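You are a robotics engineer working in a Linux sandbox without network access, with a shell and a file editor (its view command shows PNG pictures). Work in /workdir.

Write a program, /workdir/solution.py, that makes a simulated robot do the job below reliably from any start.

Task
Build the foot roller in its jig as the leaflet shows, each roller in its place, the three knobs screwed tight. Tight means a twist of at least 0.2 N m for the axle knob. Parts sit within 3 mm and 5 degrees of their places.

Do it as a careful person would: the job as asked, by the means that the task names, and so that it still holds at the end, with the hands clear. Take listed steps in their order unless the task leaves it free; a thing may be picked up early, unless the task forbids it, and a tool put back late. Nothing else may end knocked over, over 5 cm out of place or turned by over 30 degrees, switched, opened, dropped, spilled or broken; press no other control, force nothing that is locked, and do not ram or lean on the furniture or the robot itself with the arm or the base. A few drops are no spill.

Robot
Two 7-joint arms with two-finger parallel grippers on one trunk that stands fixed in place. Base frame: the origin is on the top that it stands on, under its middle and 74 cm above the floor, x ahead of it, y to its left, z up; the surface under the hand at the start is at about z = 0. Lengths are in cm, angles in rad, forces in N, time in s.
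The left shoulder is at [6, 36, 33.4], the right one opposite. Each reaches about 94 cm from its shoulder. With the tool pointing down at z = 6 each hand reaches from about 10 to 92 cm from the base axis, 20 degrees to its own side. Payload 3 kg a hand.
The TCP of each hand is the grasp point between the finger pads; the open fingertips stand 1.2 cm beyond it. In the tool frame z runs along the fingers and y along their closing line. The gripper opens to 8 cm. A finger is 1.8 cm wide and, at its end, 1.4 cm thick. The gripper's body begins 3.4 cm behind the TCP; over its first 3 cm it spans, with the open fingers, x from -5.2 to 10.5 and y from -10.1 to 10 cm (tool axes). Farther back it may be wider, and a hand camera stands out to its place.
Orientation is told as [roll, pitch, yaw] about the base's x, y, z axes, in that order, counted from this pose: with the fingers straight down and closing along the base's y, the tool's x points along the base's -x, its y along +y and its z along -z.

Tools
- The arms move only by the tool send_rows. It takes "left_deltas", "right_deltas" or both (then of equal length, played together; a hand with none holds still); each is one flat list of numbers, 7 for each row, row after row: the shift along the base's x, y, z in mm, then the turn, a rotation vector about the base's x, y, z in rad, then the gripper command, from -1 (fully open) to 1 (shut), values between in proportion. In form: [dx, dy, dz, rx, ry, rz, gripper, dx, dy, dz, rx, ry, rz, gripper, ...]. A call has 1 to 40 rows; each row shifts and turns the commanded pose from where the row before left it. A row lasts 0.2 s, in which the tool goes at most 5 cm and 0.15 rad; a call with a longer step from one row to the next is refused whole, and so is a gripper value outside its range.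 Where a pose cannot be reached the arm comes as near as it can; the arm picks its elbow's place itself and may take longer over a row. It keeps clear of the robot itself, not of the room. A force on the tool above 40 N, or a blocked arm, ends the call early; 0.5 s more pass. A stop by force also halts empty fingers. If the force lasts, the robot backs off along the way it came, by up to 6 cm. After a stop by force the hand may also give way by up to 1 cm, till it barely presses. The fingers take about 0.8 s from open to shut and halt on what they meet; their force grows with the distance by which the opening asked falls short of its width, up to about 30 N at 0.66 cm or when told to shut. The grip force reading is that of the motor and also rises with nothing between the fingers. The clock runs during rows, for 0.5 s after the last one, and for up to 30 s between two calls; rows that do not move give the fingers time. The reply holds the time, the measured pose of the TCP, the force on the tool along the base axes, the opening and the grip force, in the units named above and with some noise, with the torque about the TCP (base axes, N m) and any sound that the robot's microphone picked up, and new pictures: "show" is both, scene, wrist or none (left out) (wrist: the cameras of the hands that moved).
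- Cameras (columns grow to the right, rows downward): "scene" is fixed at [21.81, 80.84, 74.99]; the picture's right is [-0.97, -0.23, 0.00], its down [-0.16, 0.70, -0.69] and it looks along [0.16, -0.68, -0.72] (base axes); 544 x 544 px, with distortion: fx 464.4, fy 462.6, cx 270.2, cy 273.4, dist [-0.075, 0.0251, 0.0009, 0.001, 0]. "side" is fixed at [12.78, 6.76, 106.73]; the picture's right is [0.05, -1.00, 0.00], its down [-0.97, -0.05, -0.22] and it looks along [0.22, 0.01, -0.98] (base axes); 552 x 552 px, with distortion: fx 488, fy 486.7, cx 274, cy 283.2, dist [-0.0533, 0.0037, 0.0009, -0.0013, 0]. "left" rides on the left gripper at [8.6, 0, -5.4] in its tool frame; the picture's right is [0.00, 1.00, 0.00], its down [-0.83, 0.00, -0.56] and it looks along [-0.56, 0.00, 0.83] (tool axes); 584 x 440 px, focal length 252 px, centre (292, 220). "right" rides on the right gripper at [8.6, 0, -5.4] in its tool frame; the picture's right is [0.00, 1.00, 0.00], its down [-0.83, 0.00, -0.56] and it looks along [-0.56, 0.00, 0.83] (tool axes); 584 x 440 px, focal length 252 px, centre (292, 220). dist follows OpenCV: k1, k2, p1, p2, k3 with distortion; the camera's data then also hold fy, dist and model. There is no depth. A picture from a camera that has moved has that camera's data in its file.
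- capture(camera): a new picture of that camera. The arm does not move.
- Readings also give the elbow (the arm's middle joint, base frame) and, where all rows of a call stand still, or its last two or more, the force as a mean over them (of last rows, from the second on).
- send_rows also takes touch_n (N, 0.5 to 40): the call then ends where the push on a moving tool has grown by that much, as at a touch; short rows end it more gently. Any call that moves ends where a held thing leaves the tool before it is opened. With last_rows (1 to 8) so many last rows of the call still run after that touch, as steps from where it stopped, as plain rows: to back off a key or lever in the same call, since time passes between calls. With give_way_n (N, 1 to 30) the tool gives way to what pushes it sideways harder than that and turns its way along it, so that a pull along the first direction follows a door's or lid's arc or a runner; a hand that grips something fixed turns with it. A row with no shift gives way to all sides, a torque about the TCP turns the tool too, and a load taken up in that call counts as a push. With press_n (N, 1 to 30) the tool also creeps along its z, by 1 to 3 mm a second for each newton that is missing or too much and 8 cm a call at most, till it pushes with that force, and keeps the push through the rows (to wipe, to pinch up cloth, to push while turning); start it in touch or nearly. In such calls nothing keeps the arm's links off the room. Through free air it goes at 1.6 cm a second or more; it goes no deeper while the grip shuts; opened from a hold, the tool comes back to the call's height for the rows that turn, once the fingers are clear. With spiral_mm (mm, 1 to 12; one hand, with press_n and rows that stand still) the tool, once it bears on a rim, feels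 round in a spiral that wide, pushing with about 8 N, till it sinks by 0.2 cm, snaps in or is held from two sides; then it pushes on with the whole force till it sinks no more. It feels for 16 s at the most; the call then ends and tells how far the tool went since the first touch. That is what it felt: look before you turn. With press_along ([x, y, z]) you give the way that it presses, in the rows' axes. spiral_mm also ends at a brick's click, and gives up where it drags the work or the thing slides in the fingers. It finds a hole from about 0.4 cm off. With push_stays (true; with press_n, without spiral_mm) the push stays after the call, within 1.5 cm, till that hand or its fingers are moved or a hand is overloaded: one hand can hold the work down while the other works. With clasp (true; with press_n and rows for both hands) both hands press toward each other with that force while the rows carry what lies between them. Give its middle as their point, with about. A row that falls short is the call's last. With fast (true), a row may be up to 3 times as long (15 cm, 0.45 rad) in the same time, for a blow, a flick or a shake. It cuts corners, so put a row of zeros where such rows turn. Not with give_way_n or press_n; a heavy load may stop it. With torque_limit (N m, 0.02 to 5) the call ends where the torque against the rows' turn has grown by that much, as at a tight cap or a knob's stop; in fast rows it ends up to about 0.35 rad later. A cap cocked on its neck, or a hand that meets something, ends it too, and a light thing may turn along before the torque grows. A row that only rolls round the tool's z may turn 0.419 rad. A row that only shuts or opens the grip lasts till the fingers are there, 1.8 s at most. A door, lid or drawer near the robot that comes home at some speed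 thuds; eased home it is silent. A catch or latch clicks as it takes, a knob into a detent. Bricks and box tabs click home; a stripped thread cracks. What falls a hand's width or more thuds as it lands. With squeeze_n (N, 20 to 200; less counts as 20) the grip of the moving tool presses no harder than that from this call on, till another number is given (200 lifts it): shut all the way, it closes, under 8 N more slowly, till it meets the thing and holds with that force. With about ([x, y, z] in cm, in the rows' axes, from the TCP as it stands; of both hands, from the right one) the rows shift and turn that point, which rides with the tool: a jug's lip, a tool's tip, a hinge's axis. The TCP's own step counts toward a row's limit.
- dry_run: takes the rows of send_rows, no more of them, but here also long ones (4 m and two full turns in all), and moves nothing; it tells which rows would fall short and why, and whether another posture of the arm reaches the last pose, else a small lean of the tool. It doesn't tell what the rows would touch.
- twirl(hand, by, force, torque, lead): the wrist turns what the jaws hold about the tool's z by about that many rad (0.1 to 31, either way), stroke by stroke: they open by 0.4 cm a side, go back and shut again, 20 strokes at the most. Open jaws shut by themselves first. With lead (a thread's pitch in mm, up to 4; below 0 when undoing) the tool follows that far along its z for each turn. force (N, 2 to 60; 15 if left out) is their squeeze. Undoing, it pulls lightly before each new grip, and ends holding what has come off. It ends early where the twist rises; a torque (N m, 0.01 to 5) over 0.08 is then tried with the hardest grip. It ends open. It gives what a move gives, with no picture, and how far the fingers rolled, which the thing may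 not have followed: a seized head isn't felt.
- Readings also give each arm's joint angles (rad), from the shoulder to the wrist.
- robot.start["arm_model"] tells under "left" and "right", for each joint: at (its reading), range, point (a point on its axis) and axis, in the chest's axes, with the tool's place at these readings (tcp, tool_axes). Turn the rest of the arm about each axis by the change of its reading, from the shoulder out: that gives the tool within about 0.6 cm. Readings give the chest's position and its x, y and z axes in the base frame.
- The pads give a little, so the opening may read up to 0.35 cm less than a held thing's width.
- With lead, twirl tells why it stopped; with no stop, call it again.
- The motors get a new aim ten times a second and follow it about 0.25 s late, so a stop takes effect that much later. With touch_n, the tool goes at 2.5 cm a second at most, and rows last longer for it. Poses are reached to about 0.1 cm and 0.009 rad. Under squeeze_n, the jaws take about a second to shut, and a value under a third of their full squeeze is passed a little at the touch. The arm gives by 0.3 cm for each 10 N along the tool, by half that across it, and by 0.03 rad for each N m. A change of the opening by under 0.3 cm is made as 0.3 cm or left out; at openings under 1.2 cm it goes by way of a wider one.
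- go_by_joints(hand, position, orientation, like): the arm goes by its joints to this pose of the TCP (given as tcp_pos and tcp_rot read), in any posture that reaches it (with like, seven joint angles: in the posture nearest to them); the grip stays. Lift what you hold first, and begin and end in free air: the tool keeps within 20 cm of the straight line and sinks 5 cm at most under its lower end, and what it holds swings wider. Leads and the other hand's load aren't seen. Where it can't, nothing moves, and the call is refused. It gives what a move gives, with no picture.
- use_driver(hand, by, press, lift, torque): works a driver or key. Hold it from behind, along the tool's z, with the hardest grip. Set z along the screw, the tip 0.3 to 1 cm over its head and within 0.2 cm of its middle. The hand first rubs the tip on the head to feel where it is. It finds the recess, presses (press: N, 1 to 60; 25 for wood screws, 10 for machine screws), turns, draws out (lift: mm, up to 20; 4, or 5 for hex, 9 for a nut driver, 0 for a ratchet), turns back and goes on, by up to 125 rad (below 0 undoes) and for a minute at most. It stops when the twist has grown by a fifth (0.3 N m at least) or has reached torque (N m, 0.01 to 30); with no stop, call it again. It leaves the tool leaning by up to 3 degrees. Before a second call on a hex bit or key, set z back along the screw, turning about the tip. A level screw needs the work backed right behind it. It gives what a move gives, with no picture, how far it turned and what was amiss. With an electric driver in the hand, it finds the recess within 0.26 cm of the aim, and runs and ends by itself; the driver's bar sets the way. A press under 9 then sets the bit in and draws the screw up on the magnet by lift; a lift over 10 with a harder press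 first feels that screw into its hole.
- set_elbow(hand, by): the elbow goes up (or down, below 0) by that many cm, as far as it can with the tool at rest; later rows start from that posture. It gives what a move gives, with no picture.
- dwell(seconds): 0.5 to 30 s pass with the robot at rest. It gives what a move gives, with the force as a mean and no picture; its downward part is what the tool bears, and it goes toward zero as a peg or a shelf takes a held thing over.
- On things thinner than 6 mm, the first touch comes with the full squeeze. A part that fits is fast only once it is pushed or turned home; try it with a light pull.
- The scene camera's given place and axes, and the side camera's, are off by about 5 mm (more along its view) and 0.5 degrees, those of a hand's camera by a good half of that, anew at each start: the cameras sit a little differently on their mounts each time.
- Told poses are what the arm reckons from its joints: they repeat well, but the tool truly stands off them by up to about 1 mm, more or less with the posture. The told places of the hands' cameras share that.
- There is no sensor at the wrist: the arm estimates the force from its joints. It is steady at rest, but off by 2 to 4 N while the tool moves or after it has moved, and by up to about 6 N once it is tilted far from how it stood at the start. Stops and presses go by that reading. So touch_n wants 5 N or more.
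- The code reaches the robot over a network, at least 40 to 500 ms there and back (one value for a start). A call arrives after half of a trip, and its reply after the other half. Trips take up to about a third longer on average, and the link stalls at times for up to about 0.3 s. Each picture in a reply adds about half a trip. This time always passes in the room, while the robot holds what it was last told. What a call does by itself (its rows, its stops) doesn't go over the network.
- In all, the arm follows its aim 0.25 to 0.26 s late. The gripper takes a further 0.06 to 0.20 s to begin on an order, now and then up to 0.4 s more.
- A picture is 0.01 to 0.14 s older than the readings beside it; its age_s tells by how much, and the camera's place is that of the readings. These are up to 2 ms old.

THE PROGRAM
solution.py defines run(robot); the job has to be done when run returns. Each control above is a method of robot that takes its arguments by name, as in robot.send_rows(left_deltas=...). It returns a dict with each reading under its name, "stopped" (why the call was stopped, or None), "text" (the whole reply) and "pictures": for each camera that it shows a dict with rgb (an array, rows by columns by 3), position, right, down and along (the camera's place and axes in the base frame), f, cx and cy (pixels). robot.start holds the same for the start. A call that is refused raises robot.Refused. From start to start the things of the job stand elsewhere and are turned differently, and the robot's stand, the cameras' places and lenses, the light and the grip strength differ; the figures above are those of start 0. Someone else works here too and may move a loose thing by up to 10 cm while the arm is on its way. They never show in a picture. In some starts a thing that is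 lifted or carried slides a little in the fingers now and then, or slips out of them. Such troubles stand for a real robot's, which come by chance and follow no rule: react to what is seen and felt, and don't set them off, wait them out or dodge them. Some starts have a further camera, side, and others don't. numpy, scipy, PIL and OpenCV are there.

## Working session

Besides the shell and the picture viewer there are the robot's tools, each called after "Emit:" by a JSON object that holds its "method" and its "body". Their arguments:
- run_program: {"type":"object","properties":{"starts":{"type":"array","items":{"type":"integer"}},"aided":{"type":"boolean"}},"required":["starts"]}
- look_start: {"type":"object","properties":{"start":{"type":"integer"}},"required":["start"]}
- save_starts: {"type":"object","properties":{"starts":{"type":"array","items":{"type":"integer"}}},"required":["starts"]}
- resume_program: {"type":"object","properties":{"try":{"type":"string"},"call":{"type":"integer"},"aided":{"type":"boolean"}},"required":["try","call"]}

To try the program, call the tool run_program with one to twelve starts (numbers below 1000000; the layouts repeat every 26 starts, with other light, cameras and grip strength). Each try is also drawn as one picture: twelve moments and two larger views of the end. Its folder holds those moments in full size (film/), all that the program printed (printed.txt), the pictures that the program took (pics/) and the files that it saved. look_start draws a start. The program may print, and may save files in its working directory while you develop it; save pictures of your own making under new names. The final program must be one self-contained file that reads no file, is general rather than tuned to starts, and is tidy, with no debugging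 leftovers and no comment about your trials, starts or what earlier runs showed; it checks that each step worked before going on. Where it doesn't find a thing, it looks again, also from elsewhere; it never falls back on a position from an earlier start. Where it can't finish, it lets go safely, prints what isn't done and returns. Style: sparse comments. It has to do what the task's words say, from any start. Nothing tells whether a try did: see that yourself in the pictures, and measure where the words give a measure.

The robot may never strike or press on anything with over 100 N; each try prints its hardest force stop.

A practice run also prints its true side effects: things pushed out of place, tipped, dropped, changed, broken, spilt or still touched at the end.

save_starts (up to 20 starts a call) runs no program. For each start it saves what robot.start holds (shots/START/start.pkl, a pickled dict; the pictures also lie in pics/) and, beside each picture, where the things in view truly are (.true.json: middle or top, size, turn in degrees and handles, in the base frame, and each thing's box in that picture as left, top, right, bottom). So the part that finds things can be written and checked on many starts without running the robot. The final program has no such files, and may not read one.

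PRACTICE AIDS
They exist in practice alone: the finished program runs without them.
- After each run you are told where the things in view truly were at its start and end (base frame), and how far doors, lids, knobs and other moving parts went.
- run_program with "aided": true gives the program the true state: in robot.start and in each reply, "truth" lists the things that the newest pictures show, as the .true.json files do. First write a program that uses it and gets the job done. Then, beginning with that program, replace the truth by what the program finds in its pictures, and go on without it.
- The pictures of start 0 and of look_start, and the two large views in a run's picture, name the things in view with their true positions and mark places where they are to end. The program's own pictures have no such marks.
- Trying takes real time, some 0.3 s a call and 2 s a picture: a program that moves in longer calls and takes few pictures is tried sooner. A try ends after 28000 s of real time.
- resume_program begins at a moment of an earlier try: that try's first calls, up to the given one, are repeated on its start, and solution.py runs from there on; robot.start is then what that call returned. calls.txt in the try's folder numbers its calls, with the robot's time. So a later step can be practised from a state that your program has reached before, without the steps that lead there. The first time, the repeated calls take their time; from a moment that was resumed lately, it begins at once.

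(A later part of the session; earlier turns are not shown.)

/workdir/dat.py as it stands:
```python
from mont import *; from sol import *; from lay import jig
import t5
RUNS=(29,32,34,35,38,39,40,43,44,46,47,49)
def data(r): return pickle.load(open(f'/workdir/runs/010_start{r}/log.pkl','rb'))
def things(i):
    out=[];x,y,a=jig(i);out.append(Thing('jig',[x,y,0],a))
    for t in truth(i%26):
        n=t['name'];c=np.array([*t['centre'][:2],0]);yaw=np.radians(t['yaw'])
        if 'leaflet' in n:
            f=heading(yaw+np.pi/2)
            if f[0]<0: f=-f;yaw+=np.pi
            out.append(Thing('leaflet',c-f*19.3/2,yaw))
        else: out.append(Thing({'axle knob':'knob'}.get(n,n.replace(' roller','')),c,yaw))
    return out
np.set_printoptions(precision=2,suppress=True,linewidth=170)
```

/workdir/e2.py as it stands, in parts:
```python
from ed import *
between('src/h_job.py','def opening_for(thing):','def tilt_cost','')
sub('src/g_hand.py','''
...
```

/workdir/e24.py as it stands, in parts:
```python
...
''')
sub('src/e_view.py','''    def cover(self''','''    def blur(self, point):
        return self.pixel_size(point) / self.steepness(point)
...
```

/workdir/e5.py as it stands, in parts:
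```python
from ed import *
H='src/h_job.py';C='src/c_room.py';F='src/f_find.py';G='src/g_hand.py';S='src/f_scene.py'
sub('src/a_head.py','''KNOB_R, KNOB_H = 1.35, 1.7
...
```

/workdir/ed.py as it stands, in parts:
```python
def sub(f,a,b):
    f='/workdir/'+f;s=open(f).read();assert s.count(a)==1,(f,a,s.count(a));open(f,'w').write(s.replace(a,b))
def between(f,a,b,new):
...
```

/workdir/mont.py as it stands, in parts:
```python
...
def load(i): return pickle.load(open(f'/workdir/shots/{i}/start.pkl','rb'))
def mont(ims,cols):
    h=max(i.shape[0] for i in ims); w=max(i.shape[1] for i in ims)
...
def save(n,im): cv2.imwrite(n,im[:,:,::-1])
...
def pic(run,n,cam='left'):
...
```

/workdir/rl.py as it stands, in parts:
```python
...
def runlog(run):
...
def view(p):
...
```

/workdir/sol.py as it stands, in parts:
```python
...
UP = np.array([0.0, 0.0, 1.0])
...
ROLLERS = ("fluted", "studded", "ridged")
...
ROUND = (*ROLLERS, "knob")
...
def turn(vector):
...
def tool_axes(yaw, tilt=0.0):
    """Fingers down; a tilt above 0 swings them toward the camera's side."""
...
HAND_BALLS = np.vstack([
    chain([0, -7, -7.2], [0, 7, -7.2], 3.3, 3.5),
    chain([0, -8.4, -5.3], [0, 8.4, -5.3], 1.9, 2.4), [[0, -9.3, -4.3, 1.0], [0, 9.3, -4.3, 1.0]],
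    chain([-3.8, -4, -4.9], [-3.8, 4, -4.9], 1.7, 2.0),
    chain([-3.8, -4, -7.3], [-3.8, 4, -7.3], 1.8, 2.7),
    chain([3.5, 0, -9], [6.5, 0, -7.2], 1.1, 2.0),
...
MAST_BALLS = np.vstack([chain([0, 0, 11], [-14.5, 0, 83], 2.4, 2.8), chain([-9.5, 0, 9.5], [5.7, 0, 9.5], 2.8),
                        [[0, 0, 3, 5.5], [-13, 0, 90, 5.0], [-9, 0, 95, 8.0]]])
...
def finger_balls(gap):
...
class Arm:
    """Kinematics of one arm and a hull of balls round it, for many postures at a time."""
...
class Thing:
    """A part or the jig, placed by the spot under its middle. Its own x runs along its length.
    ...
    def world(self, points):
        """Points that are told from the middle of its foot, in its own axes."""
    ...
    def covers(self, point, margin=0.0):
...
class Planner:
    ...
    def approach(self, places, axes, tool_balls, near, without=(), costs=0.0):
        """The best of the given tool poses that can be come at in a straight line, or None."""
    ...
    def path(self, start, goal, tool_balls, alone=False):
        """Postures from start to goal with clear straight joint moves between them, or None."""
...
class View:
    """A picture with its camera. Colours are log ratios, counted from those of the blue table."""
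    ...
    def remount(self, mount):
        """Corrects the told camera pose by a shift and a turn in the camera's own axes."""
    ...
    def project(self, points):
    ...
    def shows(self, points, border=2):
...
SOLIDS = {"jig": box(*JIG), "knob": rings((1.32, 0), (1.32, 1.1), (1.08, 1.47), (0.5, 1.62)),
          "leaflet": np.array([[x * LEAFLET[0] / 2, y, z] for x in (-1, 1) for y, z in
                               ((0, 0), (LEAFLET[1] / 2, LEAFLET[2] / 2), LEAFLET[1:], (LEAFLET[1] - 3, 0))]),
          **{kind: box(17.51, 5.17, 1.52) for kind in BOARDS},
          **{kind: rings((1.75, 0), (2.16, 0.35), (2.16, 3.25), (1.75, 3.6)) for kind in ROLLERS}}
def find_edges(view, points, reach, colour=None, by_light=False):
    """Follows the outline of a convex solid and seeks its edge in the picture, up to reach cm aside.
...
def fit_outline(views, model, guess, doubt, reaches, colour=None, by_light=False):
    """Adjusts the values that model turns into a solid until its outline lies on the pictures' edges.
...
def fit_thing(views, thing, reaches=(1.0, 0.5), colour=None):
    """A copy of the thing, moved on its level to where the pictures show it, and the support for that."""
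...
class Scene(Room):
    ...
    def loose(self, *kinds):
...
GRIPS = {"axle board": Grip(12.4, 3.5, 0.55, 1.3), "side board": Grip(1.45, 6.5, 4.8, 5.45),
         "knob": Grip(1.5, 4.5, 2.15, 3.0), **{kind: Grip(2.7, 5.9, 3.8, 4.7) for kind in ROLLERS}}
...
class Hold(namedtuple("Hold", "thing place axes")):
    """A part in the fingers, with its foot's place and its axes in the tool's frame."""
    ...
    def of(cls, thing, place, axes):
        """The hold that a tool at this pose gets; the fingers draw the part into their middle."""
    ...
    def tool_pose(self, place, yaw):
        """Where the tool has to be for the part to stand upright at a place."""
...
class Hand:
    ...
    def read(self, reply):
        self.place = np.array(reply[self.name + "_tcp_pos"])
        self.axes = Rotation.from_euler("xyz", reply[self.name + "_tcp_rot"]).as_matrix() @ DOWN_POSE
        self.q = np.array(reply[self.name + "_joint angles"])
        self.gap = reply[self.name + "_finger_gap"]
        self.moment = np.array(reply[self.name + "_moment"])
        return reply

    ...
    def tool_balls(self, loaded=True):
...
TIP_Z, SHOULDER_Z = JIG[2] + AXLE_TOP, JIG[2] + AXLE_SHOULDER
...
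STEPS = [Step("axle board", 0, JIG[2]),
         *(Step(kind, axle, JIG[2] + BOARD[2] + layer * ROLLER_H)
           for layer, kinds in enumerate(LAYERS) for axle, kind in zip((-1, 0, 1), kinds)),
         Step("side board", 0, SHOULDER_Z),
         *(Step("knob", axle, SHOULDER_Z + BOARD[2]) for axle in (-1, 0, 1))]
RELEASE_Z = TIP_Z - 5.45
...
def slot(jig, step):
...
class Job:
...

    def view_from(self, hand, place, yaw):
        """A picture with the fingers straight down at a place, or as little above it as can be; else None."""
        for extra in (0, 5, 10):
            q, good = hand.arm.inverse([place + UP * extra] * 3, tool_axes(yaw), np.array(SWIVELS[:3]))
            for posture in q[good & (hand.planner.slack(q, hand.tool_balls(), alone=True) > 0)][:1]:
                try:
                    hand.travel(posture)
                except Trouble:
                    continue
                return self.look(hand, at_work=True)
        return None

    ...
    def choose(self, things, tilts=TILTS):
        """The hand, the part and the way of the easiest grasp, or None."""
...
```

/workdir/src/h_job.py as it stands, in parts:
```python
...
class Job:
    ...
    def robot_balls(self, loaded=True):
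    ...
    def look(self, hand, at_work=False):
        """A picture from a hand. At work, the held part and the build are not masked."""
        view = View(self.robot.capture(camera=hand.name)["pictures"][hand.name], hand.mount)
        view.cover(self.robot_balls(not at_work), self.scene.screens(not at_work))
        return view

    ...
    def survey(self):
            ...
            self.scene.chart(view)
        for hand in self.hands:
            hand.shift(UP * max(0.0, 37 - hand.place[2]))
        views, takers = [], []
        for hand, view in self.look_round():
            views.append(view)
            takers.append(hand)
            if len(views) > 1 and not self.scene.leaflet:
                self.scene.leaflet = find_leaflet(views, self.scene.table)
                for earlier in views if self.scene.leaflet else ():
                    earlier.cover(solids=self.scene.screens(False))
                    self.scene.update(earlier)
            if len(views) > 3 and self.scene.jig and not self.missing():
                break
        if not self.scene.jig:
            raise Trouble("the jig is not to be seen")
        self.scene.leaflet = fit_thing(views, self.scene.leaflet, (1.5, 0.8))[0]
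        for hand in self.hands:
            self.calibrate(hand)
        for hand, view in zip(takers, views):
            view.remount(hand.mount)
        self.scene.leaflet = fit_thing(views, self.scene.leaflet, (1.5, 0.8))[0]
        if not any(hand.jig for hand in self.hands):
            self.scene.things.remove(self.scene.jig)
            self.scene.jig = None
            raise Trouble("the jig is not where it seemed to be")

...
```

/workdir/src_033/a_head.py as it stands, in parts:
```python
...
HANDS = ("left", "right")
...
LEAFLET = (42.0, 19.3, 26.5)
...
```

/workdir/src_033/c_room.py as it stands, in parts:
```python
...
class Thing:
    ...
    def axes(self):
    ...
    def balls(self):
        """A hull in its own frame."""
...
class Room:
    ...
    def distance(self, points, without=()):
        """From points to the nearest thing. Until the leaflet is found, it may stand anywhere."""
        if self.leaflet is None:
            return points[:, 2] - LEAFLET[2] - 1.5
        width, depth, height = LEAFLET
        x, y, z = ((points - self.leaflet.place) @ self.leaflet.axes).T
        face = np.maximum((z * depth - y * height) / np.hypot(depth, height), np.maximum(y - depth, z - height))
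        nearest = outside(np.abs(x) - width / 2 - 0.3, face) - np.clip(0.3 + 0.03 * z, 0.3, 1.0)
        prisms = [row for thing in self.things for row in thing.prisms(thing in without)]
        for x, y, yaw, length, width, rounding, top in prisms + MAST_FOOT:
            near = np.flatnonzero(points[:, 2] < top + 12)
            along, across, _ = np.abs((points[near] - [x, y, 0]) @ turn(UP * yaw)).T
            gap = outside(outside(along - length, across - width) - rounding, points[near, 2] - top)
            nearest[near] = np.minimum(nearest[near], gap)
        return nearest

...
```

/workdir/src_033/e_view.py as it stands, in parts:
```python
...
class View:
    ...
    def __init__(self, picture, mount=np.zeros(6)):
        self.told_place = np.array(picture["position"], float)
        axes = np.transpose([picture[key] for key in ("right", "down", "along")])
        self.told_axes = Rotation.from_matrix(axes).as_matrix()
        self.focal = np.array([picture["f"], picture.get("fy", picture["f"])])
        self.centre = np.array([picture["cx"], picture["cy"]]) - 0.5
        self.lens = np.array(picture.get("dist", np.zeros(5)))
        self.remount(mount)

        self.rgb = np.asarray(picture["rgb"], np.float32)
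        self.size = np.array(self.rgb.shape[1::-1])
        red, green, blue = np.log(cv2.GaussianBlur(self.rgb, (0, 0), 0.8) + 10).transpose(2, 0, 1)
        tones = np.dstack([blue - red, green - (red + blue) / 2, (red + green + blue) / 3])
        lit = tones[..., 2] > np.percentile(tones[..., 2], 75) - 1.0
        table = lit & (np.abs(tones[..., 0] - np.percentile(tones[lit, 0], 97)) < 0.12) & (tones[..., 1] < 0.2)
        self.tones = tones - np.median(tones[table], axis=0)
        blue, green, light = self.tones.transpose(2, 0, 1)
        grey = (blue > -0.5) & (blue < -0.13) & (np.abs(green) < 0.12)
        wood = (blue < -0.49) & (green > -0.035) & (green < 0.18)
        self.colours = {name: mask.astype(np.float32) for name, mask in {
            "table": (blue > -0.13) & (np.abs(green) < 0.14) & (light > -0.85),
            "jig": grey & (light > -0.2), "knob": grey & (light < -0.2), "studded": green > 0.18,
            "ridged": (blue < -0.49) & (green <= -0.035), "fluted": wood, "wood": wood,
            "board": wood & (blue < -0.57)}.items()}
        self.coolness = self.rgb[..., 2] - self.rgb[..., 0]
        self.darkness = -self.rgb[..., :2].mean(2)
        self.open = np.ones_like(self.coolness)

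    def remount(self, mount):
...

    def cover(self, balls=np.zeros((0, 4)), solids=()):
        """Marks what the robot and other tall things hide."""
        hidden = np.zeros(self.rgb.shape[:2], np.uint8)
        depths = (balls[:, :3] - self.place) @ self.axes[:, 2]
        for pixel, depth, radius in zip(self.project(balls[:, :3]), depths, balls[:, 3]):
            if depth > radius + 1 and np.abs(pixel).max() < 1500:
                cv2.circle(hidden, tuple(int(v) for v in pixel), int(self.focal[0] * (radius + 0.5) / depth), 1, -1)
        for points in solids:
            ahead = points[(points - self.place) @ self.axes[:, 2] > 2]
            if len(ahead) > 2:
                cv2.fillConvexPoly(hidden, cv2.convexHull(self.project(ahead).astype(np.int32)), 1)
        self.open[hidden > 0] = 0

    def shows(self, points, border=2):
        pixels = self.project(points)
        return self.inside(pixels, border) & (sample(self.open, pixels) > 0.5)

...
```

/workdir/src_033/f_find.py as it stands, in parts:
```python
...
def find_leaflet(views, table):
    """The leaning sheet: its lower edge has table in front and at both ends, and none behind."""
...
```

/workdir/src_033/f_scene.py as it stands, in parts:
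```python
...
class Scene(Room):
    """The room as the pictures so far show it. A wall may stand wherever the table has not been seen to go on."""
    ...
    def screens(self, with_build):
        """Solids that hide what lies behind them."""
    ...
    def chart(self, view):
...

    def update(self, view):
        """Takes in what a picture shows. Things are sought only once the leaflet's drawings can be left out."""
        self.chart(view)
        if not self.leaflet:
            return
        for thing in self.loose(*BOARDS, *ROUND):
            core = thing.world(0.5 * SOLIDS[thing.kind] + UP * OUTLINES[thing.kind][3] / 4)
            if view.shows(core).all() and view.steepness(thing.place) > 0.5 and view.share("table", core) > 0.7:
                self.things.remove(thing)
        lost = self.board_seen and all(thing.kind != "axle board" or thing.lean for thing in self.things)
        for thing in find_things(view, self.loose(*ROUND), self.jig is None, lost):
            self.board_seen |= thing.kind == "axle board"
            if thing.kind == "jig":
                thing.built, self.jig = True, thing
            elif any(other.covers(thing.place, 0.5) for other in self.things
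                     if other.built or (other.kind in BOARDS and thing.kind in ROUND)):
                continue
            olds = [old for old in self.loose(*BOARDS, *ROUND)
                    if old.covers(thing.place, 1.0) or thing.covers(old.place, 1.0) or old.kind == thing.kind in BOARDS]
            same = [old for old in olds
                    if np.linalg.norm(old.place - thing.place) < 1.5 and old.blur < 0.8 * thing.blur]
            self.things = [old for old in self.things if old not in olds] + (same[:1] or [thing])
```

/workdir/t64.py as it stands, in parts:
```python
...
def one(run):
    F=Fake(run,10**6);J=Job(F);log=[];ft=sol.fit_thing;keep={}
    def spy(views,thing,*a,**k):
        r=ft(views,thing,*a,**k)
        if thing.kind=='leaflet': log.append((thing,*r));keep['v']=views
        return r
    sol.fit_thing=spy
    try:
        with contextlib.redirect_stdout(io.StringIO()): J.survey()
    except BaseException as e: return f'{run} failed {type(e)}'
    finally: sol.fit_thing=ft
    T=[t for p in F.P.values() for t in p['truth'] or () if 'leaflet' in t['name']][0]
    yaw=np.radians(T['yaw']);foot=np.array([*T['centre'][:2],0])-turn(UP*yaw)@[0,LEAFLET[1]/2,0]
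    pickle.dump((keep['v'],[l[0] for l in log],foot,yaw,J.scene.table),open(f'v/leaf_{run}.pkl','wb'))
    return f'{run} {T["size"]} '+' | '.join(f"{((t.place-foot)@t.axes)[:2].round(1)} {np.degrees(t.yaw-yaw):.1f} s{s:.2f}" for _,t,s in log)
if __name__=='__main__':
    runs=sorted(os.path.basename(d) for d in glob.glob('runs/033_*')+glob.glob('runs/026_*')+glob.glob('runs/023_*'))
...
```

```bash
cd /workdir && cat > t65.py <<'E'
from rl import *
from multiprocessing import Pool
def one(run):
    _,G,foot,yaw,table=pickle.load(open(f'v/leaf_{run}.pkl','rb'));P=runlog(run)
    M={p['hand']:p['mount'] for p in P};g=G[1];out=[]
    V=[view(p) for p in P if p['tag']=='survey']
    def rep(t,s): out.append([*((t.place-foot)@t.axes)[:2],np.degrees(t.yaw-yaw),s])
    rep(g,0)
    t,s=fit_thing(V,g,(1.5,0.8));rep(t,s)
    for v,p in zip(V,[p for p in P if p['tag']=='survey']): v.remount(M[p['hand']])
    rep(*fit_thing(V,t,(1.5,0.8)))
    rep(*fit_thing(V,g,(3.0,1.5,0.8)))
    n=[p['n'] for p in P if p['tag']=='take'][0];C=[p for p in P if p['tag']=='view_from' and p['n']<n]
    for p in C: v=view(p);v.remount(M[p['hand']]);V.append(v)
    rep(*fit_thing(V,t,(1.5,0.8)))
    return out
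if __name__=='__main__':
    runs=sorted(f[7:-4] for f in glob.glob('v/leaf_*'));R=np.array(Pool(2).map(one,runs,1))
    for r,x in zip(runs,R):
        if np.abs(x[1:,:3]).max()>0.7: print(r,*x[:,:3].round(1))
    print('mean',R.mean(0));print('max',np.abs(R).max(0));print('std',R.std(0))
E
time python3 t65.py
```

```text
023_start24 [ 0.9 -0.1 -0.1] [ 0.9  0.  -0.2] [ 0.  -0.  -0.1] [-0. -0. -0.] [ 0.5  0.2 -0. ]
023_start30 [-1.3 -1.8 -4.6] [-1.3 -1.7 -4.2] [-0.9 -1.1 -3.8] [-2.2 -1.7 -6.8] [-0.8 -0.6 -4. ]
023_start33 [ 1.4 -0.4 -0.3] [ 1.4 -0.3 -0.3] [ 1.6  0.2 -0.3] [ 0.   0.1 -0.4] [ 1.3  0.2 -0.4]
023_start55 [0.5 0.1 0.1] [ 0.5 -0.2  0.9] [0.  0.  0.3] [-0.2  0.   0.2] [-0.   0.2 -0.1]
026_start24 [ 0.9 -0.1 -0.1] [ 0.9  0.  -0.2] [-0.  -0.1 -0. ] [-0.  -0.1 -0. ] [ 0.5  0.1 -0.1]
026_start41 [0.3 0.2 0.3] [ 0.5 -0.4  1.1] [0.2 0.2 0.4] [0.2 0.2 0.4] [-0.2  0.2  0.4]
026_start50 [ 1.3 -0.4  0.3] [ 1.5 -0.3  0.2] [1.5 0.1 0.2] [-0.   0.1  0.2] [0.7 0.2 0.3]
026_start53 [-0.2 -0.1 -0.5] [-0.1 -0.1 -0.8] [-0.   0.1 -0.3] [ 0.2  0.1 -0.2] [ 0.4  0.1 -0.3]
026_start63 [-0.1  0.4 -0.2] [-0.2  0.6 -1.2] [-0.3  0.3 -0.3] [-0.3  0.3 -0.3] [-0.3  0.3 -0.2]
033_start101 [0.  0.5 0.7] [0.5 0.2 0.8] [ 0.1 -0.1  0.7] [ 0.1 -0.1  0.7] [0.4 0.1 0.4]
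033_start103 [-0.5  0.5  1. ] [-0.5  0.5  1. ] [-0.6 -0.1  0.6] [-0.6 -0.1  0.6] [-0.5  0.2  0.5]
033_start106 [ 0.2 -0.5 -0.8] [ 0.1 -0.5 -0.8] [-0.1  0.1 -0.9] [-0.1  0.1 -0.9] [ 0.1  0.2 -0.5]
033_start53 [-0.2 -0.1 -0.6] [-0.1  0.3 -0.7] [ 0.1  0.1 -0.4] [ 0.2  0.1 -0.4] [ 0.4  0.1 -0.4]
033_start69 [-0.2 -0.5  0.8] [-0.1 -0.5  0.7] [-0.  -0.   0.7] [-0.  -0.   0.7] [0.1 0.2 0.1]
mean [[ 0.05 -0.1  -0.12  0.  ]
 [ 0.11 -0.08 -0.06  0.09]
 [-0.    0.06 -0.09  0.1 ]
 [-0.12  0.05 -0.17  0.1 ]
 [-0.01  0.16 -0.11  0.06]]
max [[1.37 1.82 4.61 0.  ]
 [1.5  1.73 4.22 0.17]
 [1.57 1.07 3.76 0.16]
 [2.23 1.65 6.78 0.17]
 [1.3  0.57 4.03 0.1 ]]
std [[0.55 0.46 0.86 0.  ]
 [0.54 0.43 0.86 0.03]
 [0.47 0.25 0.71 0.02]
 [0.43 0.33 1.17 0.03]
 [0.43 0.15 0.73 0.02]]
real	0m11.190s
user	0m19.369s
sys	0m1.853s
```

```bash
cd /workdir && cat > t66.py <<'E'
from rl import *
run=sys.argv[1]
_,G,foot,yaw,table=pickle.load(open(f'v/leaf_{run}.pkl','rb'));P=runlog(run)
M={p['hand']:p['mount'] for p in P};ims=[];V=[]
print([((g.place-foot)@g.axes)[:2].round(1).tolist()+[round(np.degrees(g.yaw-yaw),1)] for g in G])
for p in P:
    if p['tag']=='survey':
        v=view(p);v.remount(M[p['hand']]);V.append(v);im=v.rgb.astype(np.uint8).copy()
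        for t,c in ((Thing('leaflet',foot,yaw),(0,255,0)),(G[1],(255,0,0))):
            cv2.polylines(im,[cv2.convexHull(v.project(t.world(SOLIDS['leaflet'])).astype(np.int32))],True,c,1)
        w,n,e,f=find_edges(v,G[1].world(SOLIDS['leaflet']),1.5)
        for q in e[f]: cv2.circle(im,tuple(int(x) for x in q),2,(255,255,0),-1)
        ims.append(im)
for g in (Thing('leaflet',foot,yaw),G[0],G[1]):
    t,s=fit_thing(V,g,(3.0,1.5,0.8));print(((t.place-foot)@t.axes)[:2],np.degrees(t.yaw-yaw),s)
save('v/a.png',mont(ims[:4],2))
E
python3 t66.py 023_start30
```

```text
[[0.4, -0.5, np.float64(-1.0)], [-1.3, -1.8, np.float64(-4.6)], [-2.0, -2.5, np.float64(-5.7)]]
[-0.11 -0.08] 0.23774435035759717 0.11784140969162996
[ 0.06 -0.08] 0.20298005710721798 0.1145374449339207
[-2.23 -1.65] -6.781837884877166 0.02735229759299781
```

View /workdir/v/a.png

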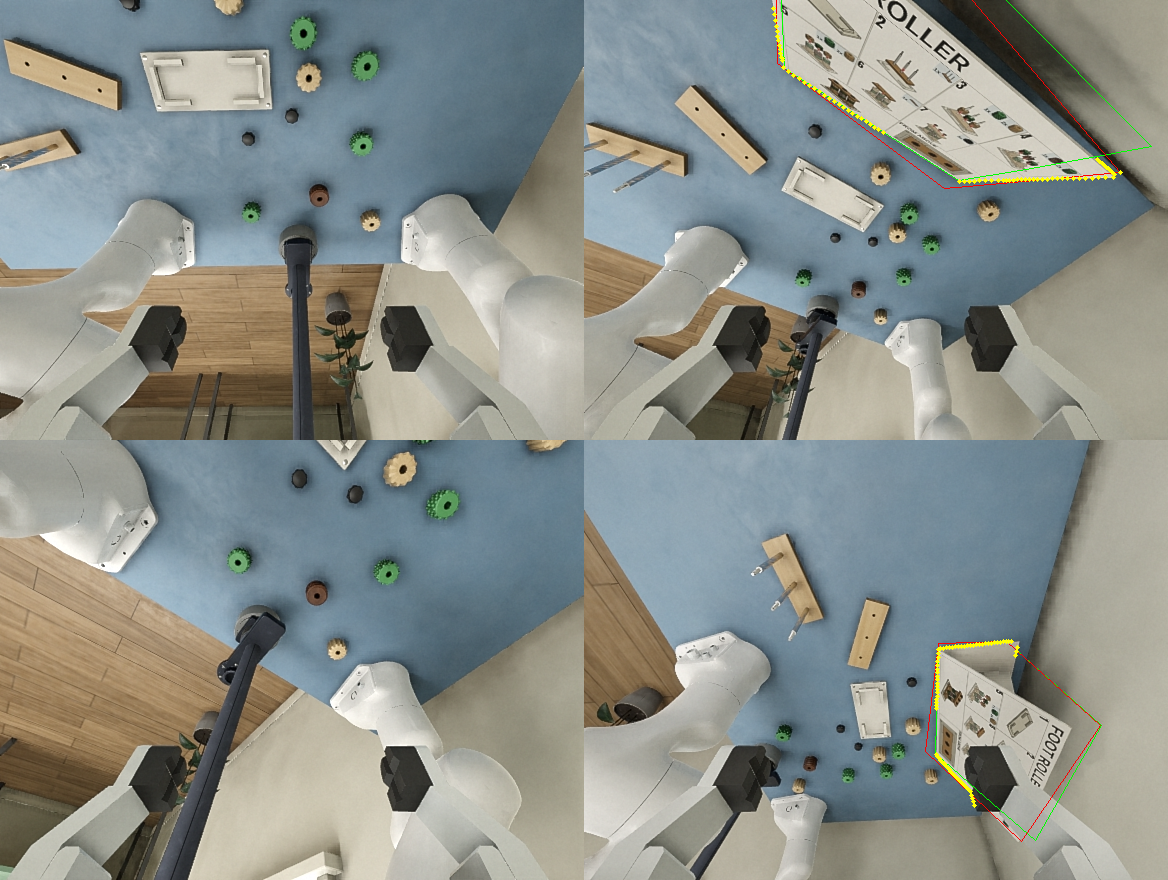

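```bash
cd /workdir && cat > t67.py <<'E'
from rl import *
from scipy.optimize import least_squares
# fit the side edges of the sheet: line from the foot corner, direction (0,sin a,cos a), using edge points against the table
def data(run):
    _,G,foot,yaw,table=pickle.load(open(f'v/leaf_{run}.pkl','rb'));P=runlog(run);M={p['hand']:p['mount'] for p in P};V=[]
    for p in P:
        if p['tag'] in('survey','recover','fit') or (p['tag']=='view_from' and p['n']<60):
            v=view(p);v.remount(M[p['hand']]);V.append(v)
    return V[:20],foot,yaw
for run in ('033_start72','033_start53','033_start104','033_start101','033_start42'):
    V,foot,yaw=data(run);best=[]
    for y0 in (12,15,18):
        def model(v):
            pts=np.array([[x*v[3]/2,y,z] for x in(-1,1) for y,z in((0,0),(v[4]/2,v[5]/2),(v[4],v[5]),(v[6],0))])
            return np.array([*v[:2],0])+pts@turn(UP*v[2]).T
        v,s=fit_outline(V,model,[*foot[:2],yaw,42,y0,25,16.3],[.5,.5,.02,.5,3,3,3],(3,2,1,.8,.5))
        best.append((s,v))
    s,v=max(best,key=lambda b:b[0]);print(run,round(s,2),(v[:2]-foot[:2]),v[3:],'angle from vertical',np.degrees(np.arctan2(v[4],v[5])).round(1),'len',np.hypot(v[4],v[5]).round(1))
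print('model angle',np.degrees(np.arctan2(19.3,26.5)))
E
python3 t67.py
```

```text
033_start72 0.27 [ 0.27 -0.05] [42.2   7.97 15.01 19.15] angle from vertical 28.0 len 17.0
033_start53 0.15 [0.16 0.  ] [42.56  8.96 16.01 18.86] angle from vertical 29.2 len 18.4
033_start104 0.06 [ 0.17 -0.14] [42.25 13.55 24.2  18.77] angle from vertical 29.2 len 27.7
033_start101 0.11 [ 0.06 -0.08] [42.14 11.71 22.06 19.34] angle from vertical 27.9 len 25.0
033_start42 0.16 [0.01 0.01] [42.36 13.19 23.67 16.66] angle from vertical 29.1 len 27.1
model angle 36.065921784431715
```

```bash
cd /workdir && cat > t68.py <<'E'
from rl import *
ims=[]
for run in ('023_start30','033_start72','033_start104','033_start53'):
    _,G,foot,yaw,table=pickle.load(open(f'v/leaf_{run}.pkl','rb'));P=runlog(run)
    M={p['hand']:p['mount'] for p in P};T=Thing('leaflet',foot,yaw)
    V=[View(pic(run,0,'scene'))]
    c=[]
    for p in P:
        if p['tag'] in('survey','recover'):
            v=view(p);v.remount(M[p['hand']]);c.append((v.shows(T.world([[x,y,z] for x in(-21,21) for y,z in((0,0),(14,26.3),(14,26.3))])).sum(),v))
    V.append(max(c,key=lambda a:a[0])[1])
    for v in V:
        im=v.rgb.astype(np.uint8).copy()
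        for (y,z),c in (((19.3,26.5),(255,0,0)),((14.0,26.3),(0,160,0))):
            cv2.polylines(im,[v.project(T.world([[-21,0,0],[21,0,0],[21,y,z],[-21,y,z]])).astype(np.int32)],True,c,1)
        for x in(-21,21): cv2.circle(im,tuple(int(a) for a in v.project(T.world([x,19.3,0]))),3,(255,0,255),-1)
        ims.append(cv2.resize(im,None,fx=440/im.shape[0],fy=440/im.shape[0]))
save('v/a.png',mont([ims[k] for k in (0,1,3,4,5,7)],3))
E
python3 t68.py
```

```text
(no output)
```

View /workdir/v/a.png

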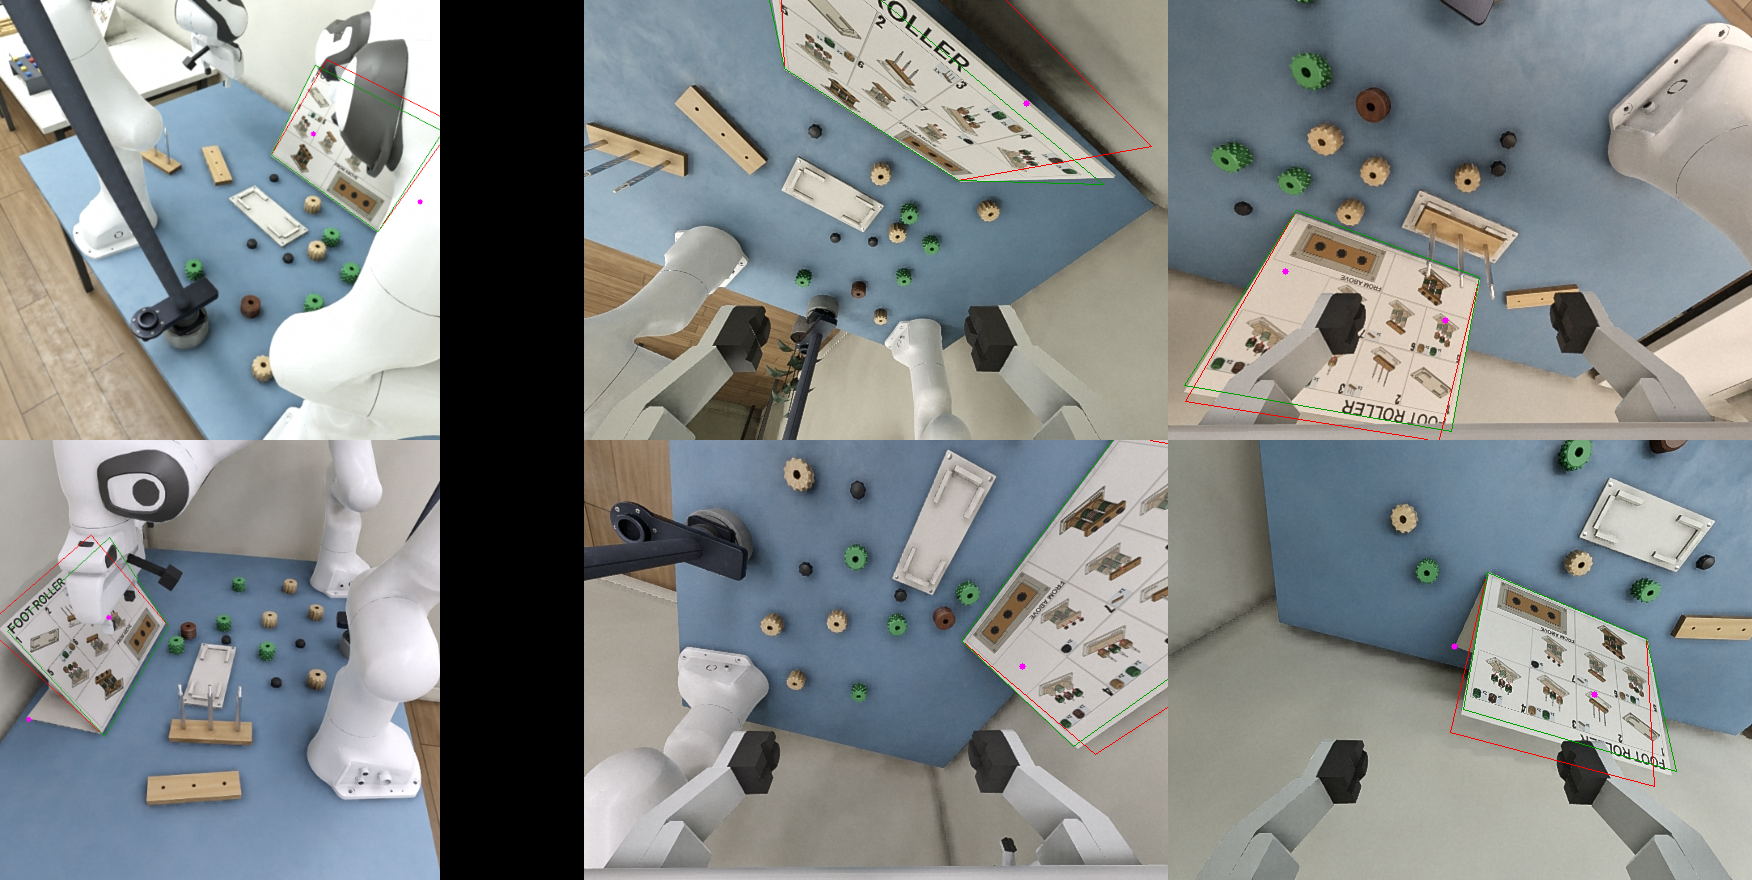

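```bash
cd /workdir && grep -n "LEAFLET" src/*.py; cat > t67.py <<'E'
from rl import *
def data(run):
    _,G,foot,yaw,table=pickle.load(open(f'v/leaf_{run}.pkl','rb'));P=runlog(run);M={p['hand']:p['mount'] for p in P};V=[]
    for p in P:
        if p['tag'] in('survey','recover','fit') or (p['tag']=='view_from' and p['n']<60):
            v=view(p);v.remount(M[p['hand']]);V.append(v)
    return V[:20],foot,yaw
for run in ('033_start72','033_start53','033_start104','033_start101','033_start42','033_start30','033_start25','033_start69'):
    V,foot,yaw=data(run)
    def model(v):
        pts=np.array([[x*v[3]/2,y,z] for x in(-1,1) for y,z in((0,0),(v[4]/2,26.5/2),(v[4],26.5),(v[5],0))])
        return np.array([*v[:2],0])+pts@turn(UP*v[2]).T
    v,s=fit_outline(V,model,[*foot[:2],yaw,42,15,19],[.5,.5,.02,.5,3,3],(2,1,.8,.5))
    print(run,round(s,2),(v[:2]-foot[:2]),round(np.degrees(v[2]-yaw),1),v[3:])
E
python3 t67.py
```

```text
src/a_head.py:26:LEAFLET = (42.0, 19.3, 26.5)
src/c_room.py:3:            "leaflet": (LEAFLET[0] / 2, LEAFLET[1], 0, LEAFLET[2]),
src/c_room.py:83:            return points[:, 2] - LEAFLET[2] - 1.5
src/c_room.py:84:        width, depth, height = LEAFLET
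src/f_find.py:15:          "leaflet": np.array([[x * LEAFLET[0] / 2, y, z] for x in (-1, 1) for y, z in
src/f_find.py:16:                               ((0, 0), (LEAFLET[1] / 2, LEAFLET[2] / 2), LEAFLET[1:], (LEAFLET[1] - 3, 0))]),
src/f_find.py:272:    seen, width, best = table[::2, ::2].astype(np.float32), LEAFLET[0], (0.0, None)
033_start72 0.17 [ 0.32 -0.05] 0.0 [42.23 14.26 18.97]
033_start53 0.1 [0.12 0.03] -0.3 [42.52 14.93 18.8 ]
033_start104 0.05 [ 0.17 -0.15] 0.0 [42.24 14.82 18.89]
033_start101 0.09 [ 0.06 -0.07] 0.4 [42.13 14.08 18.87]
033_start42 0.1 [0.05 0.  ] -0.3 [42.39 14.77 18.56]
033_start30 0.08 [ 0.17 -0.08] 0.2 [42.63 15.15 18.57]
033_start25 0.08 [ 0.21 -0.01] 0.4 [42.37 14.39 19.04]
033_start69 0.05 [0.22 0.19] 0.1 [42.5  13.15 18.96]
```

```bash
cd /workdir && cat > e3.py <<'E'
from ed import *
sub('src/a_head.py','LEAFLET = (42.0, 19.3, 26.5)\n','LEAFLET, LEAFLET_LEAN = (42.2, 19.0, 26.5), 14.7\n')
sub('src/c_room.py','''        face = np.maximum((z * depth - y * height) / np.hypot(depth, height), np.maximum(y - depth, z - height))
''','''        face = (z * LEAFLET_LEAN - y * height) / np.hypot(LEAFLET_LEAN, height)
        face = np.maximum(face, np.maximum(y - depth, z - height))
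''')
sub('src/f_find.py','''          "leaflet": np.array([[x * LEAFLET[0] / 2, y, z] for x in (-1, 1) for y, z in
                               ((0, 0), (LEAFLET[1] / 2, LEAFLET[2] / 2), LEAFLET[1:], (LEAFLET[1] - 3, 0))]),
''','''          "leaflet": np.array([[x * LEAFLET[0] / 2, y, z] for x in (-1, 1) for y, z in (
              (0, 0), (LEAFLET_LEAN / 2, LEAFLET[2] / 2), (LEAFLET_LEAN, LEAFLET[2]), (LEAFLET[1], 0))]),
''')
sub('src/e_view.py','''        self.open = np.ones_like(self.coolness)
''','''        self.open = self.unscreened = np.ones_like(self.coolness)
''')
between('src/e_view.py','    def cover(','    def shows(','''    def cover(self, balls):
        """Marks what the robot hides."""
        depths = (balls[:, :3] - self.place) @ self.axes[:, 2]
        for pixel, depth, radius in zip(self.project(balls[:, :3]), depths, balls[:, 3]):
            if depth > radius + 1 and np.abs(pixel).max() < 1500:
                size = int(self.focal[0] * (radius + 0.5) / depth)
                cv2.circle(self.unscreened, tuple(int(v) for v in pixel), size, 0, -1)

    def screen(self, solids):
        """Marks also what these tall things hide, in place of any that were marked before."""
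        self.open = self.unscreened.copy()
        for points in solids:
            ahead = points[(points - self.place) @ self.axes[:, 2] > 2]
            if len(ahead) > 2:
                cv2.fillConvexPoly(self.open, cv2.convexHull(self.project(ahead).astype(np.int32)), 0)

''')
sub('src/h_job.py','''        view.cover(self.robot_balls(not at_work), self.scene.screens(not at_work))
''','''        view.cover(self.robot_balls(not at_work))
        view.screen(self.scene.screens(not at_work))
''')
sub('src/h_job.py','''                self.scene.leaflet = find_leaflet(views, self.scene.table)
                for earlier in views if self.scene.leaflet else ():
                    earlier.cover(solids=self.scene.screens(False))
                    self.scene.update(earlier)
''','''                self.scene.place_leaflet(views)
                for earlier in views:
                    self.scene.update(earlier)
''')
sub('src/h_job.py','''        self.scene.leaflet = fit_thing(views, self.scene.leaflet, (1.5, 0.8))[0]
        for hand in self.hands:
''','''        self.scene.place_leaflet(views)
        for hand in self.hands:
''')
sub('src/h_job.py','''        self.scene.leaflet = fit_thing(views, self.scene.leaflet, (1.5, 0.8))[0]
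''','''        self.scene.place_leaflet(views)
''')
sub('src/f_scene.py','''    def update(self, view):''','''    def place_leaflet(self, views):
        for view in views:
            view.screen([])
        self.leaflet = find_leaflet(views, self.table) or self.leaflet
        for view in views:
            view.screen(self.screens(False))

    def update(self, view):''')
E
python3 e3.py; sh mk.sh; sed -i 's/v.cover(solids=\(S.screens([A-Za-z]*)\))/v.screen(\1)/' t*.py
cat > t69.py <<'E'
from rl import *
from multiprocessing import Pool
import time
def one(run):
    P=runlog(run);T=[t for p in P for t in p['truth'] or () if 'leaflet' in t['name']][0]
    yaw=np.radians(T['yaw']);foot=np.array([*T['centre'][:2],0])-turn(UP*yaw)@[0,19.3/2,0]
    M={p['hand']:p['mount'] for p in P};S=Scene();out=[]
    def rep(): t=S.leaflet;out.append([*((t.place-foot)@t.axes)[:2],np.degrees(t.yaw-yaw)])
    for cam in ('scene','side','left','right'):
        try: v=View(pic(run,0,cam))
        except Exception: continue
        B=[MAST_BALLS]
        for h in HANDS:
            c,r,_=Arm(P[0]['st'],h).balls(np.array(P[0]['st'][h+'_joint angles']),np.vstack([HAND_BALLS,finger_balls(8)]));B.append(np.c_[c[0],r])
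        v.cover(np.vstack(B));S.chart(v)
    Q=[p for p in P if p['tag']=='survey'];V=[]
    for p in Q:
        v=view(p);V.append(v);v.screen(S.screens(False));S.chart(v)
        if len(V)>1 and not S.leaflet:
            S.place_leaflet(V)
            if S.leaflet: rep()
    S.place_leaflet(V);rep()
    n=[p['n'] for p in P if p['tag']=='take'][0]
    for p in [p for p in P if p['tag']=='view_from' and p['n']<n][1::2]: v=view(p);v.remount(M[p['hand']]);v.screen(S.screens(False));S.chart(v)
    for v,p in zip(V,Q): v.remount(M[p['hand']])
    t0=time.time();S.place_leaflet(V);rep()
    return out
if __name__=='__main__':
    runs=sorted(os.path.basename(d) for k in('022','023','026','027','033') for d in glob.glob(f'runs/{k}_*'));R=np.array(Pool(2).map(one,runs,1))
    for r,x in zip(runs,R):
        if np.abs(x[2]).max()>0.6 or np.abs(x).max()>1.3: print(r,*x.round(1))
    print(len(R),'mean',R.mean(0));print('max',np.abs(R).max(0));print('std',R.std(0))
E
time python3 t69.py
```

```text
022_start11 [-0.1  0.6 -0.8] [-0.1  0.6 -0.8] [-0.1  0.2 -0.7]
022_start13 [-0.2  0.3  0.8] [-0.2  0.3  0.8] [0.1 0.4 0.7]
023_start30 [ 0.4 -0.7  1.9] [ 0.9 -0.6  1.9] [0.3 0.  0.8]
026_start66 [-0.  -0.  -0.8] [-0.1  0.1 -0.8] [ 0.   0.1 -0.9]
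027_start30 [ 0.4 -0.7  1.7] [ 0.9 -0.5  1.9] [0.2 0.  0.8]
033_start101 [0.2 0.5 0.6] [0.4 0.2 0.9] [ 0.1 -0.1  0.7]
033_start106 [ 0.3 -0.5 -1. ] [ 0.3 -0.5 -1. ] [ 0.3  0.1 -0.9]
033_start30 [ 0.4 -0.7  1.6] [ 0.9 -0.5  1.9] [ 0.3 -0.   0.9]
033_start69 [-0.2 -0.5  0.7] [-0.2 -0.5  0.7] [-0.1 -0.   0.7]
48 mean [[ 0.04 -0.08  0.07]
 [ 0.07 -0.03  0.1 ]
 [ 0.02  0.09  0.02]]
max [[0.53 0.7  1.87]
 [0.9  0.75 1.91]
 [0.4  0.5  0.88]]
std [[0.26 0.35 0.58]
 [0.33 0.32 0.63]
 [0.14 0.15 0.43]]
real	0m55.677s
user	1m47.311s
sys	0m1.716s
```

```bash
cd /workdir && time python3 t8.py; cat > t70.py <<'E'
from t8 import *
def one(i):
    J=world(i);S=J.scene;out=[];S.things=[S.jig]
    for s in STEPS:
        g=slot(S.jig,s);row=''
        for h in J.hands:
            grip=GRIPS[s.kind];ax=tool_axes(g.yaw);h.hold=Hold.of(g,g.place+UP*grip.height,ax);h.gap=h.opening=grip.most
            height={"knob":TIP_Z-0.3,**dict.fromkeys(ROLLERS,RELEASE_Z)}.get(s.kind,s.height);foot=g.place*[1,1,0]+UP*height
            poses=[h.hold.tool_pose(foot,g.yaw+w) for w in(0,np.pi)]
            way=h.planner.approach(*map(np.array,zip(*poses)),h.tool_balls(),h.q,S.things)
            if not way or way.cost>2.5: out.append(f'{s.kind[:3]}{s.axle},{s.height:.0f}{h.name[0]}:{way and round(way.cost,1)}')
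            h.hold=None
        g.built=True;S.things.append(g)
    return f'{i} gap {-((S.jig.place-S.leaflet.place)@S.leaflet.axes)[1]:.1f} '+' '.join(out)
if __name__=='__main__': print('\n'.join(Pool(2).map(one,range(26))))
E
python3 t70.py
```

```text
0 5s knob[36.  2.]:r 13.4 t0.30 h8
1 4s knob[13. -4.]:l 9.6 t0.60 h22
2 4s knob[  5. -19.]:r 9.9 t0.60 h22
3 4s knob[ 48. -18.]:NONE
4 4s 
5 5s knob[50. 12.]:NONE
6 3s axle board[10. 24.]:l 11.0 t0.90 h20; fluted[45. -6.]:NONE
7 3s 
8 4s axle board[  4. -15.]:l 9.6 t0.30 h22; studded[48. -9.]:l 9.5 t0.45 h22
9 6s fluted[  2. -50.]:r 11.3 t0.90 h21; studded[ 50. -26.]:NONE
10 8s ridged[8. 9.]:r 9.7 t0.30 h20; knob[ 9. 22.]:r 12.7 t0.30 h13
11 3s knob[29.  5.]:l 10.7 t0.65 h18
12 8s knob[48. 18.]:r 9.1 t0.45 h21; knob[15. 24.]:r 14.4 t0.60 h9
13 4s fluted[ 9. -7.]:l 9.8 t0.60 h20
14 5s studded[ 19. -27.]:l 9.1 t0.30 h20
15 4s 
16 5s fluted[28.  7.]:r 10.7 t0.65 h19
17 5s fluted[11.  5.]:r 9.7 t0.60 h20; knob[45. 24.]:l 9.2 t0.30 h22
18 2s side board[47. 14.]:NONE
19 5s fluted[ 12. -50.]:r 11.0 t0.65 h23; knob[ 48. -18.]:NONE
20 3s knob[44. 23.]:NONE
21 5s knob[26. -5.]:NONE
22 4s studded[  5. -22.]:r 11.3 t0.90 h21
23 6s fluted[ 24. -40.]:l 9.7 t0.25 h20; knob[ 48. -25.]:NONE
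24 6s studded[46.  7.]:r 10.5 t0.45 h22
25 4s studded[11.  5.]:r 10.0 t0.60 h20
0 gap 18.4 
1 gap 18.2 
2 gap 17.9 
3 gap 16.1 
4 gap 17.7 
5 gap 16.3 
6 gap 13.2 
7 gap 15.9 
8 gap 17.4 
9 gap 16.5 
10 gap 14.5 
11 gap 19.9 
12 gap 18.5 
13 gap 19.4 
14 gap 7.4 
15 gap 17.5 
16 gap 10.9 
17 gap 19.2 
18 gap 17.3 
19 gap 16.1 
20 gap 11.0 
21 gap 19.9 
22 gap 19.7 
23 gap 17.3 
24 gap 18.6 
25 gap 17.4 
real	1m3.430s
user	1m58.460s
sys	0m0.124s
```

```bash
cd /workdir && cat > t71.py <<'E'
from t8 import *
def one(i):
    J=world(i);S=J.scene;out=[];things=S.things
    for t in S.loose('side board',*ROUND):
        S.things=[S.jig,*[x for x in things if x.kind in('side board',*ROUND)],*(slot(S.jig,s) for s in STEPS)]
        c=J.choose([t]);S.things=things
        if not c:
            c=J.choose([t]);out.append(f'{t.kind}{t.place[:2].round()} near={S.jig.covers(t.place,14)} leaf{((t.place-S.leaflet.place)@S.leaflet.axes)[:2].round(1)}:'+(f'{c[0].name[0]} {c[2].cost:.1f} t{np.arccos(np.clip(-c[2].axes[2,2],-1,1)):.2f}' if c else 'NONE'))
    return f'{i} '+'; '.join(out)
if __name__=='__main__': print('\n'.join(Pool(2).map(one,range(26))))
E
python3 t71.py | awk 'NF>1'
```

```text
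3 knob[ 48. -18.] near=True leaf[-4.9 -6.6]:l 0.0 t0.00
5 knob[50. 12.] near=True leaf[-8.4 -4. ]:l 3.0 t0.00
6 fluted[45. -6.] near=True leaf[16.5 -5.6]:l 0.1 t0.00
9 studded[ 50. -26.] near=True leaf[-6.  -5.8]:l 0.1 t0.00
18 side board[47. 14.] near=True leaf[-4.3 -8.4]:r 10.3 t0.00
19 knob[ 48. -18.] near=True leaf[-3.2 -5.6]:l 0.1 t0.00
20 knob[44. 23.] near=True leaf[-17.2  -4.6]:l 3.8 t0.00
21 knob[26. -5.] near=True leaf[ -4.3 -26. ]:l 4.0 t0.00
23 knob[ 48. -25.] near=True leaf[-4.  -6.7]:l 0.0 t0.00
```

```bash
cd /workdir && time python3 t41.py; python3 - <<'E'
import pickle,numpy as np
np.set_printoptions(precision=1,suppress=True)
B=pickle.load(open('/workdir/v/mc.pkl','rb'))
for a in B:
    if a[5] is None: print(a[0],a[1],round(a[2],1),a[3][:2],'rel jig',(a[3]-a[4])[:2],'leaf',a[8][:2])
E
```

```text
650 32
0 fluted 1.6 [ 0. 22.] rel jig [-37.5   6. ] leaf [ -1.  -56.1]
2 knob 0.0 [64.8 -4.9] rel jig [26.8 -9.4] leaf [22.2  8.9]
2 knob 0.0 [44.7 -0.6] rel jig [ 6.7 -5.1] leaf [ 17.9 -11.2]
3 fluted 0.0 [ 51.6 -11.7] rel jig [13.1  2.3] leaf [-11.3  -2.9]
4 knob 1.6 [45.2 20.6] rel jig [6.5 5. ] leaf [ -5.9 -11.2]
5 knob 3.1 [53.3  1.4] rel jig [15.5 -4.2] leaf [ 2.7 -0.9]
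6 fluted 1.6 [ 62.5 -13.2] rel jig [ 24.5 -14. ] leaf [23.3 12. ]
7 fluted 0.0 [50.4 28.4] rel jig [12.4  9.9] leaf [-8.  -3.2]
7 knob 1.6 [51.2 29.3] rel jig [13.2 10.8] leaf [-8.9 -2.3]
7 fluted 1.6 [50.  19.9] rel jig [12.   1.4] leaf [ 0.4 -3.9]
8 knob 3.1 [43.5  2.8] rel jig [ 6.  15.3] leaf [-10.4  -2.3]
8 knob 0.0 [41.5 -5.1] rel jig [4.  7.4] leaf [-6.2 -9.3]
8 fluted 0.0 [47.1 44.1] rel jig [ 9.6 56.6] leaf [-37.1  29.4]
8 knob 0.0 [59.  34.8] rel jig [21.5 47.3] leaf [-22.1  31.3]
8 fluted 1.6 [42.8 39. ] rel jig [ 5.3 51.5] leaf [-36.5  22.8]
9 fluted 1.6 [ 52.8 -25.2] rel jig [13.8 -0.2] leaf [-6.3 -2.7]
11 knob 0.0 [ 4.5 -3.6] rel jig [-33.  -15.6] leaf [ 14.3 -53.3]
15 knob 0.0 [51.6 -0.5] rel jig [13.6 -5.2] leaf [14.5 -4. ]
16 knob 3.1 [44.8  7.4] rel jig [7.5 3.4] leaf [ 2.1 -3.4]
16 fluted 0.0 [46.5 -0.4] rel jig [ 9.2 -4.4] leaf [ 9.8 -1.6]
16 fluted 1.6 [ 4.9 -6.6] rel jig [-32.4 -10.6] leaf [ 16.7 -43.1]
18 knob 0.0 [49.9 13.7] rel jig [11.5  1.7] leaf [-3.8 -5.9]
19 fluted 0.0 [ 51.8 -29. ] rel jig [13.8 -5.3] leaf [ 8.2 -2.6]
20 fluted 0.0 [46.5 24.6] rel jig [8.7 8.1] leaf [-18.6  -2.3]
20 fluted 0.0 [46.3 19.3] rel jig [8.5 2.8] leaf [-13.3  -2.4]
20 fluted 0.0 [46.7  7.8] rel jig [ 8.9 -8.7] leaf [-1.8 -2. ]
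21 fluted 0.0 [0.4 8. ] rel jig [-32.1  12.4] leaf [-17.  -51.9]
21 fluted 1.6 [63.3 14.2] rel jig [30.8 18.6] leaf [-23.2  10.9]
22 knob 1.6 [3.4 5. ] rel jig [-33.4  10.3] leaf [-17.5 -52.7]
23 knob 3.1 [ 49.7 -31.8] rel jig [12.4 -9.3] leaf [ 2.1 -3.7]
23 knob 3.1 [ 30.5 -28.1] rel jig [-6.8 -5.6] leaf [  1.1 -23.2]
25 knob 3.1 [46.4  5.4] rel jig [ 8.6 -3.6] leaf [ 8.6 -8.8]
real	6m22.098s
user	11m52.734s
sys	0m0.172s
```

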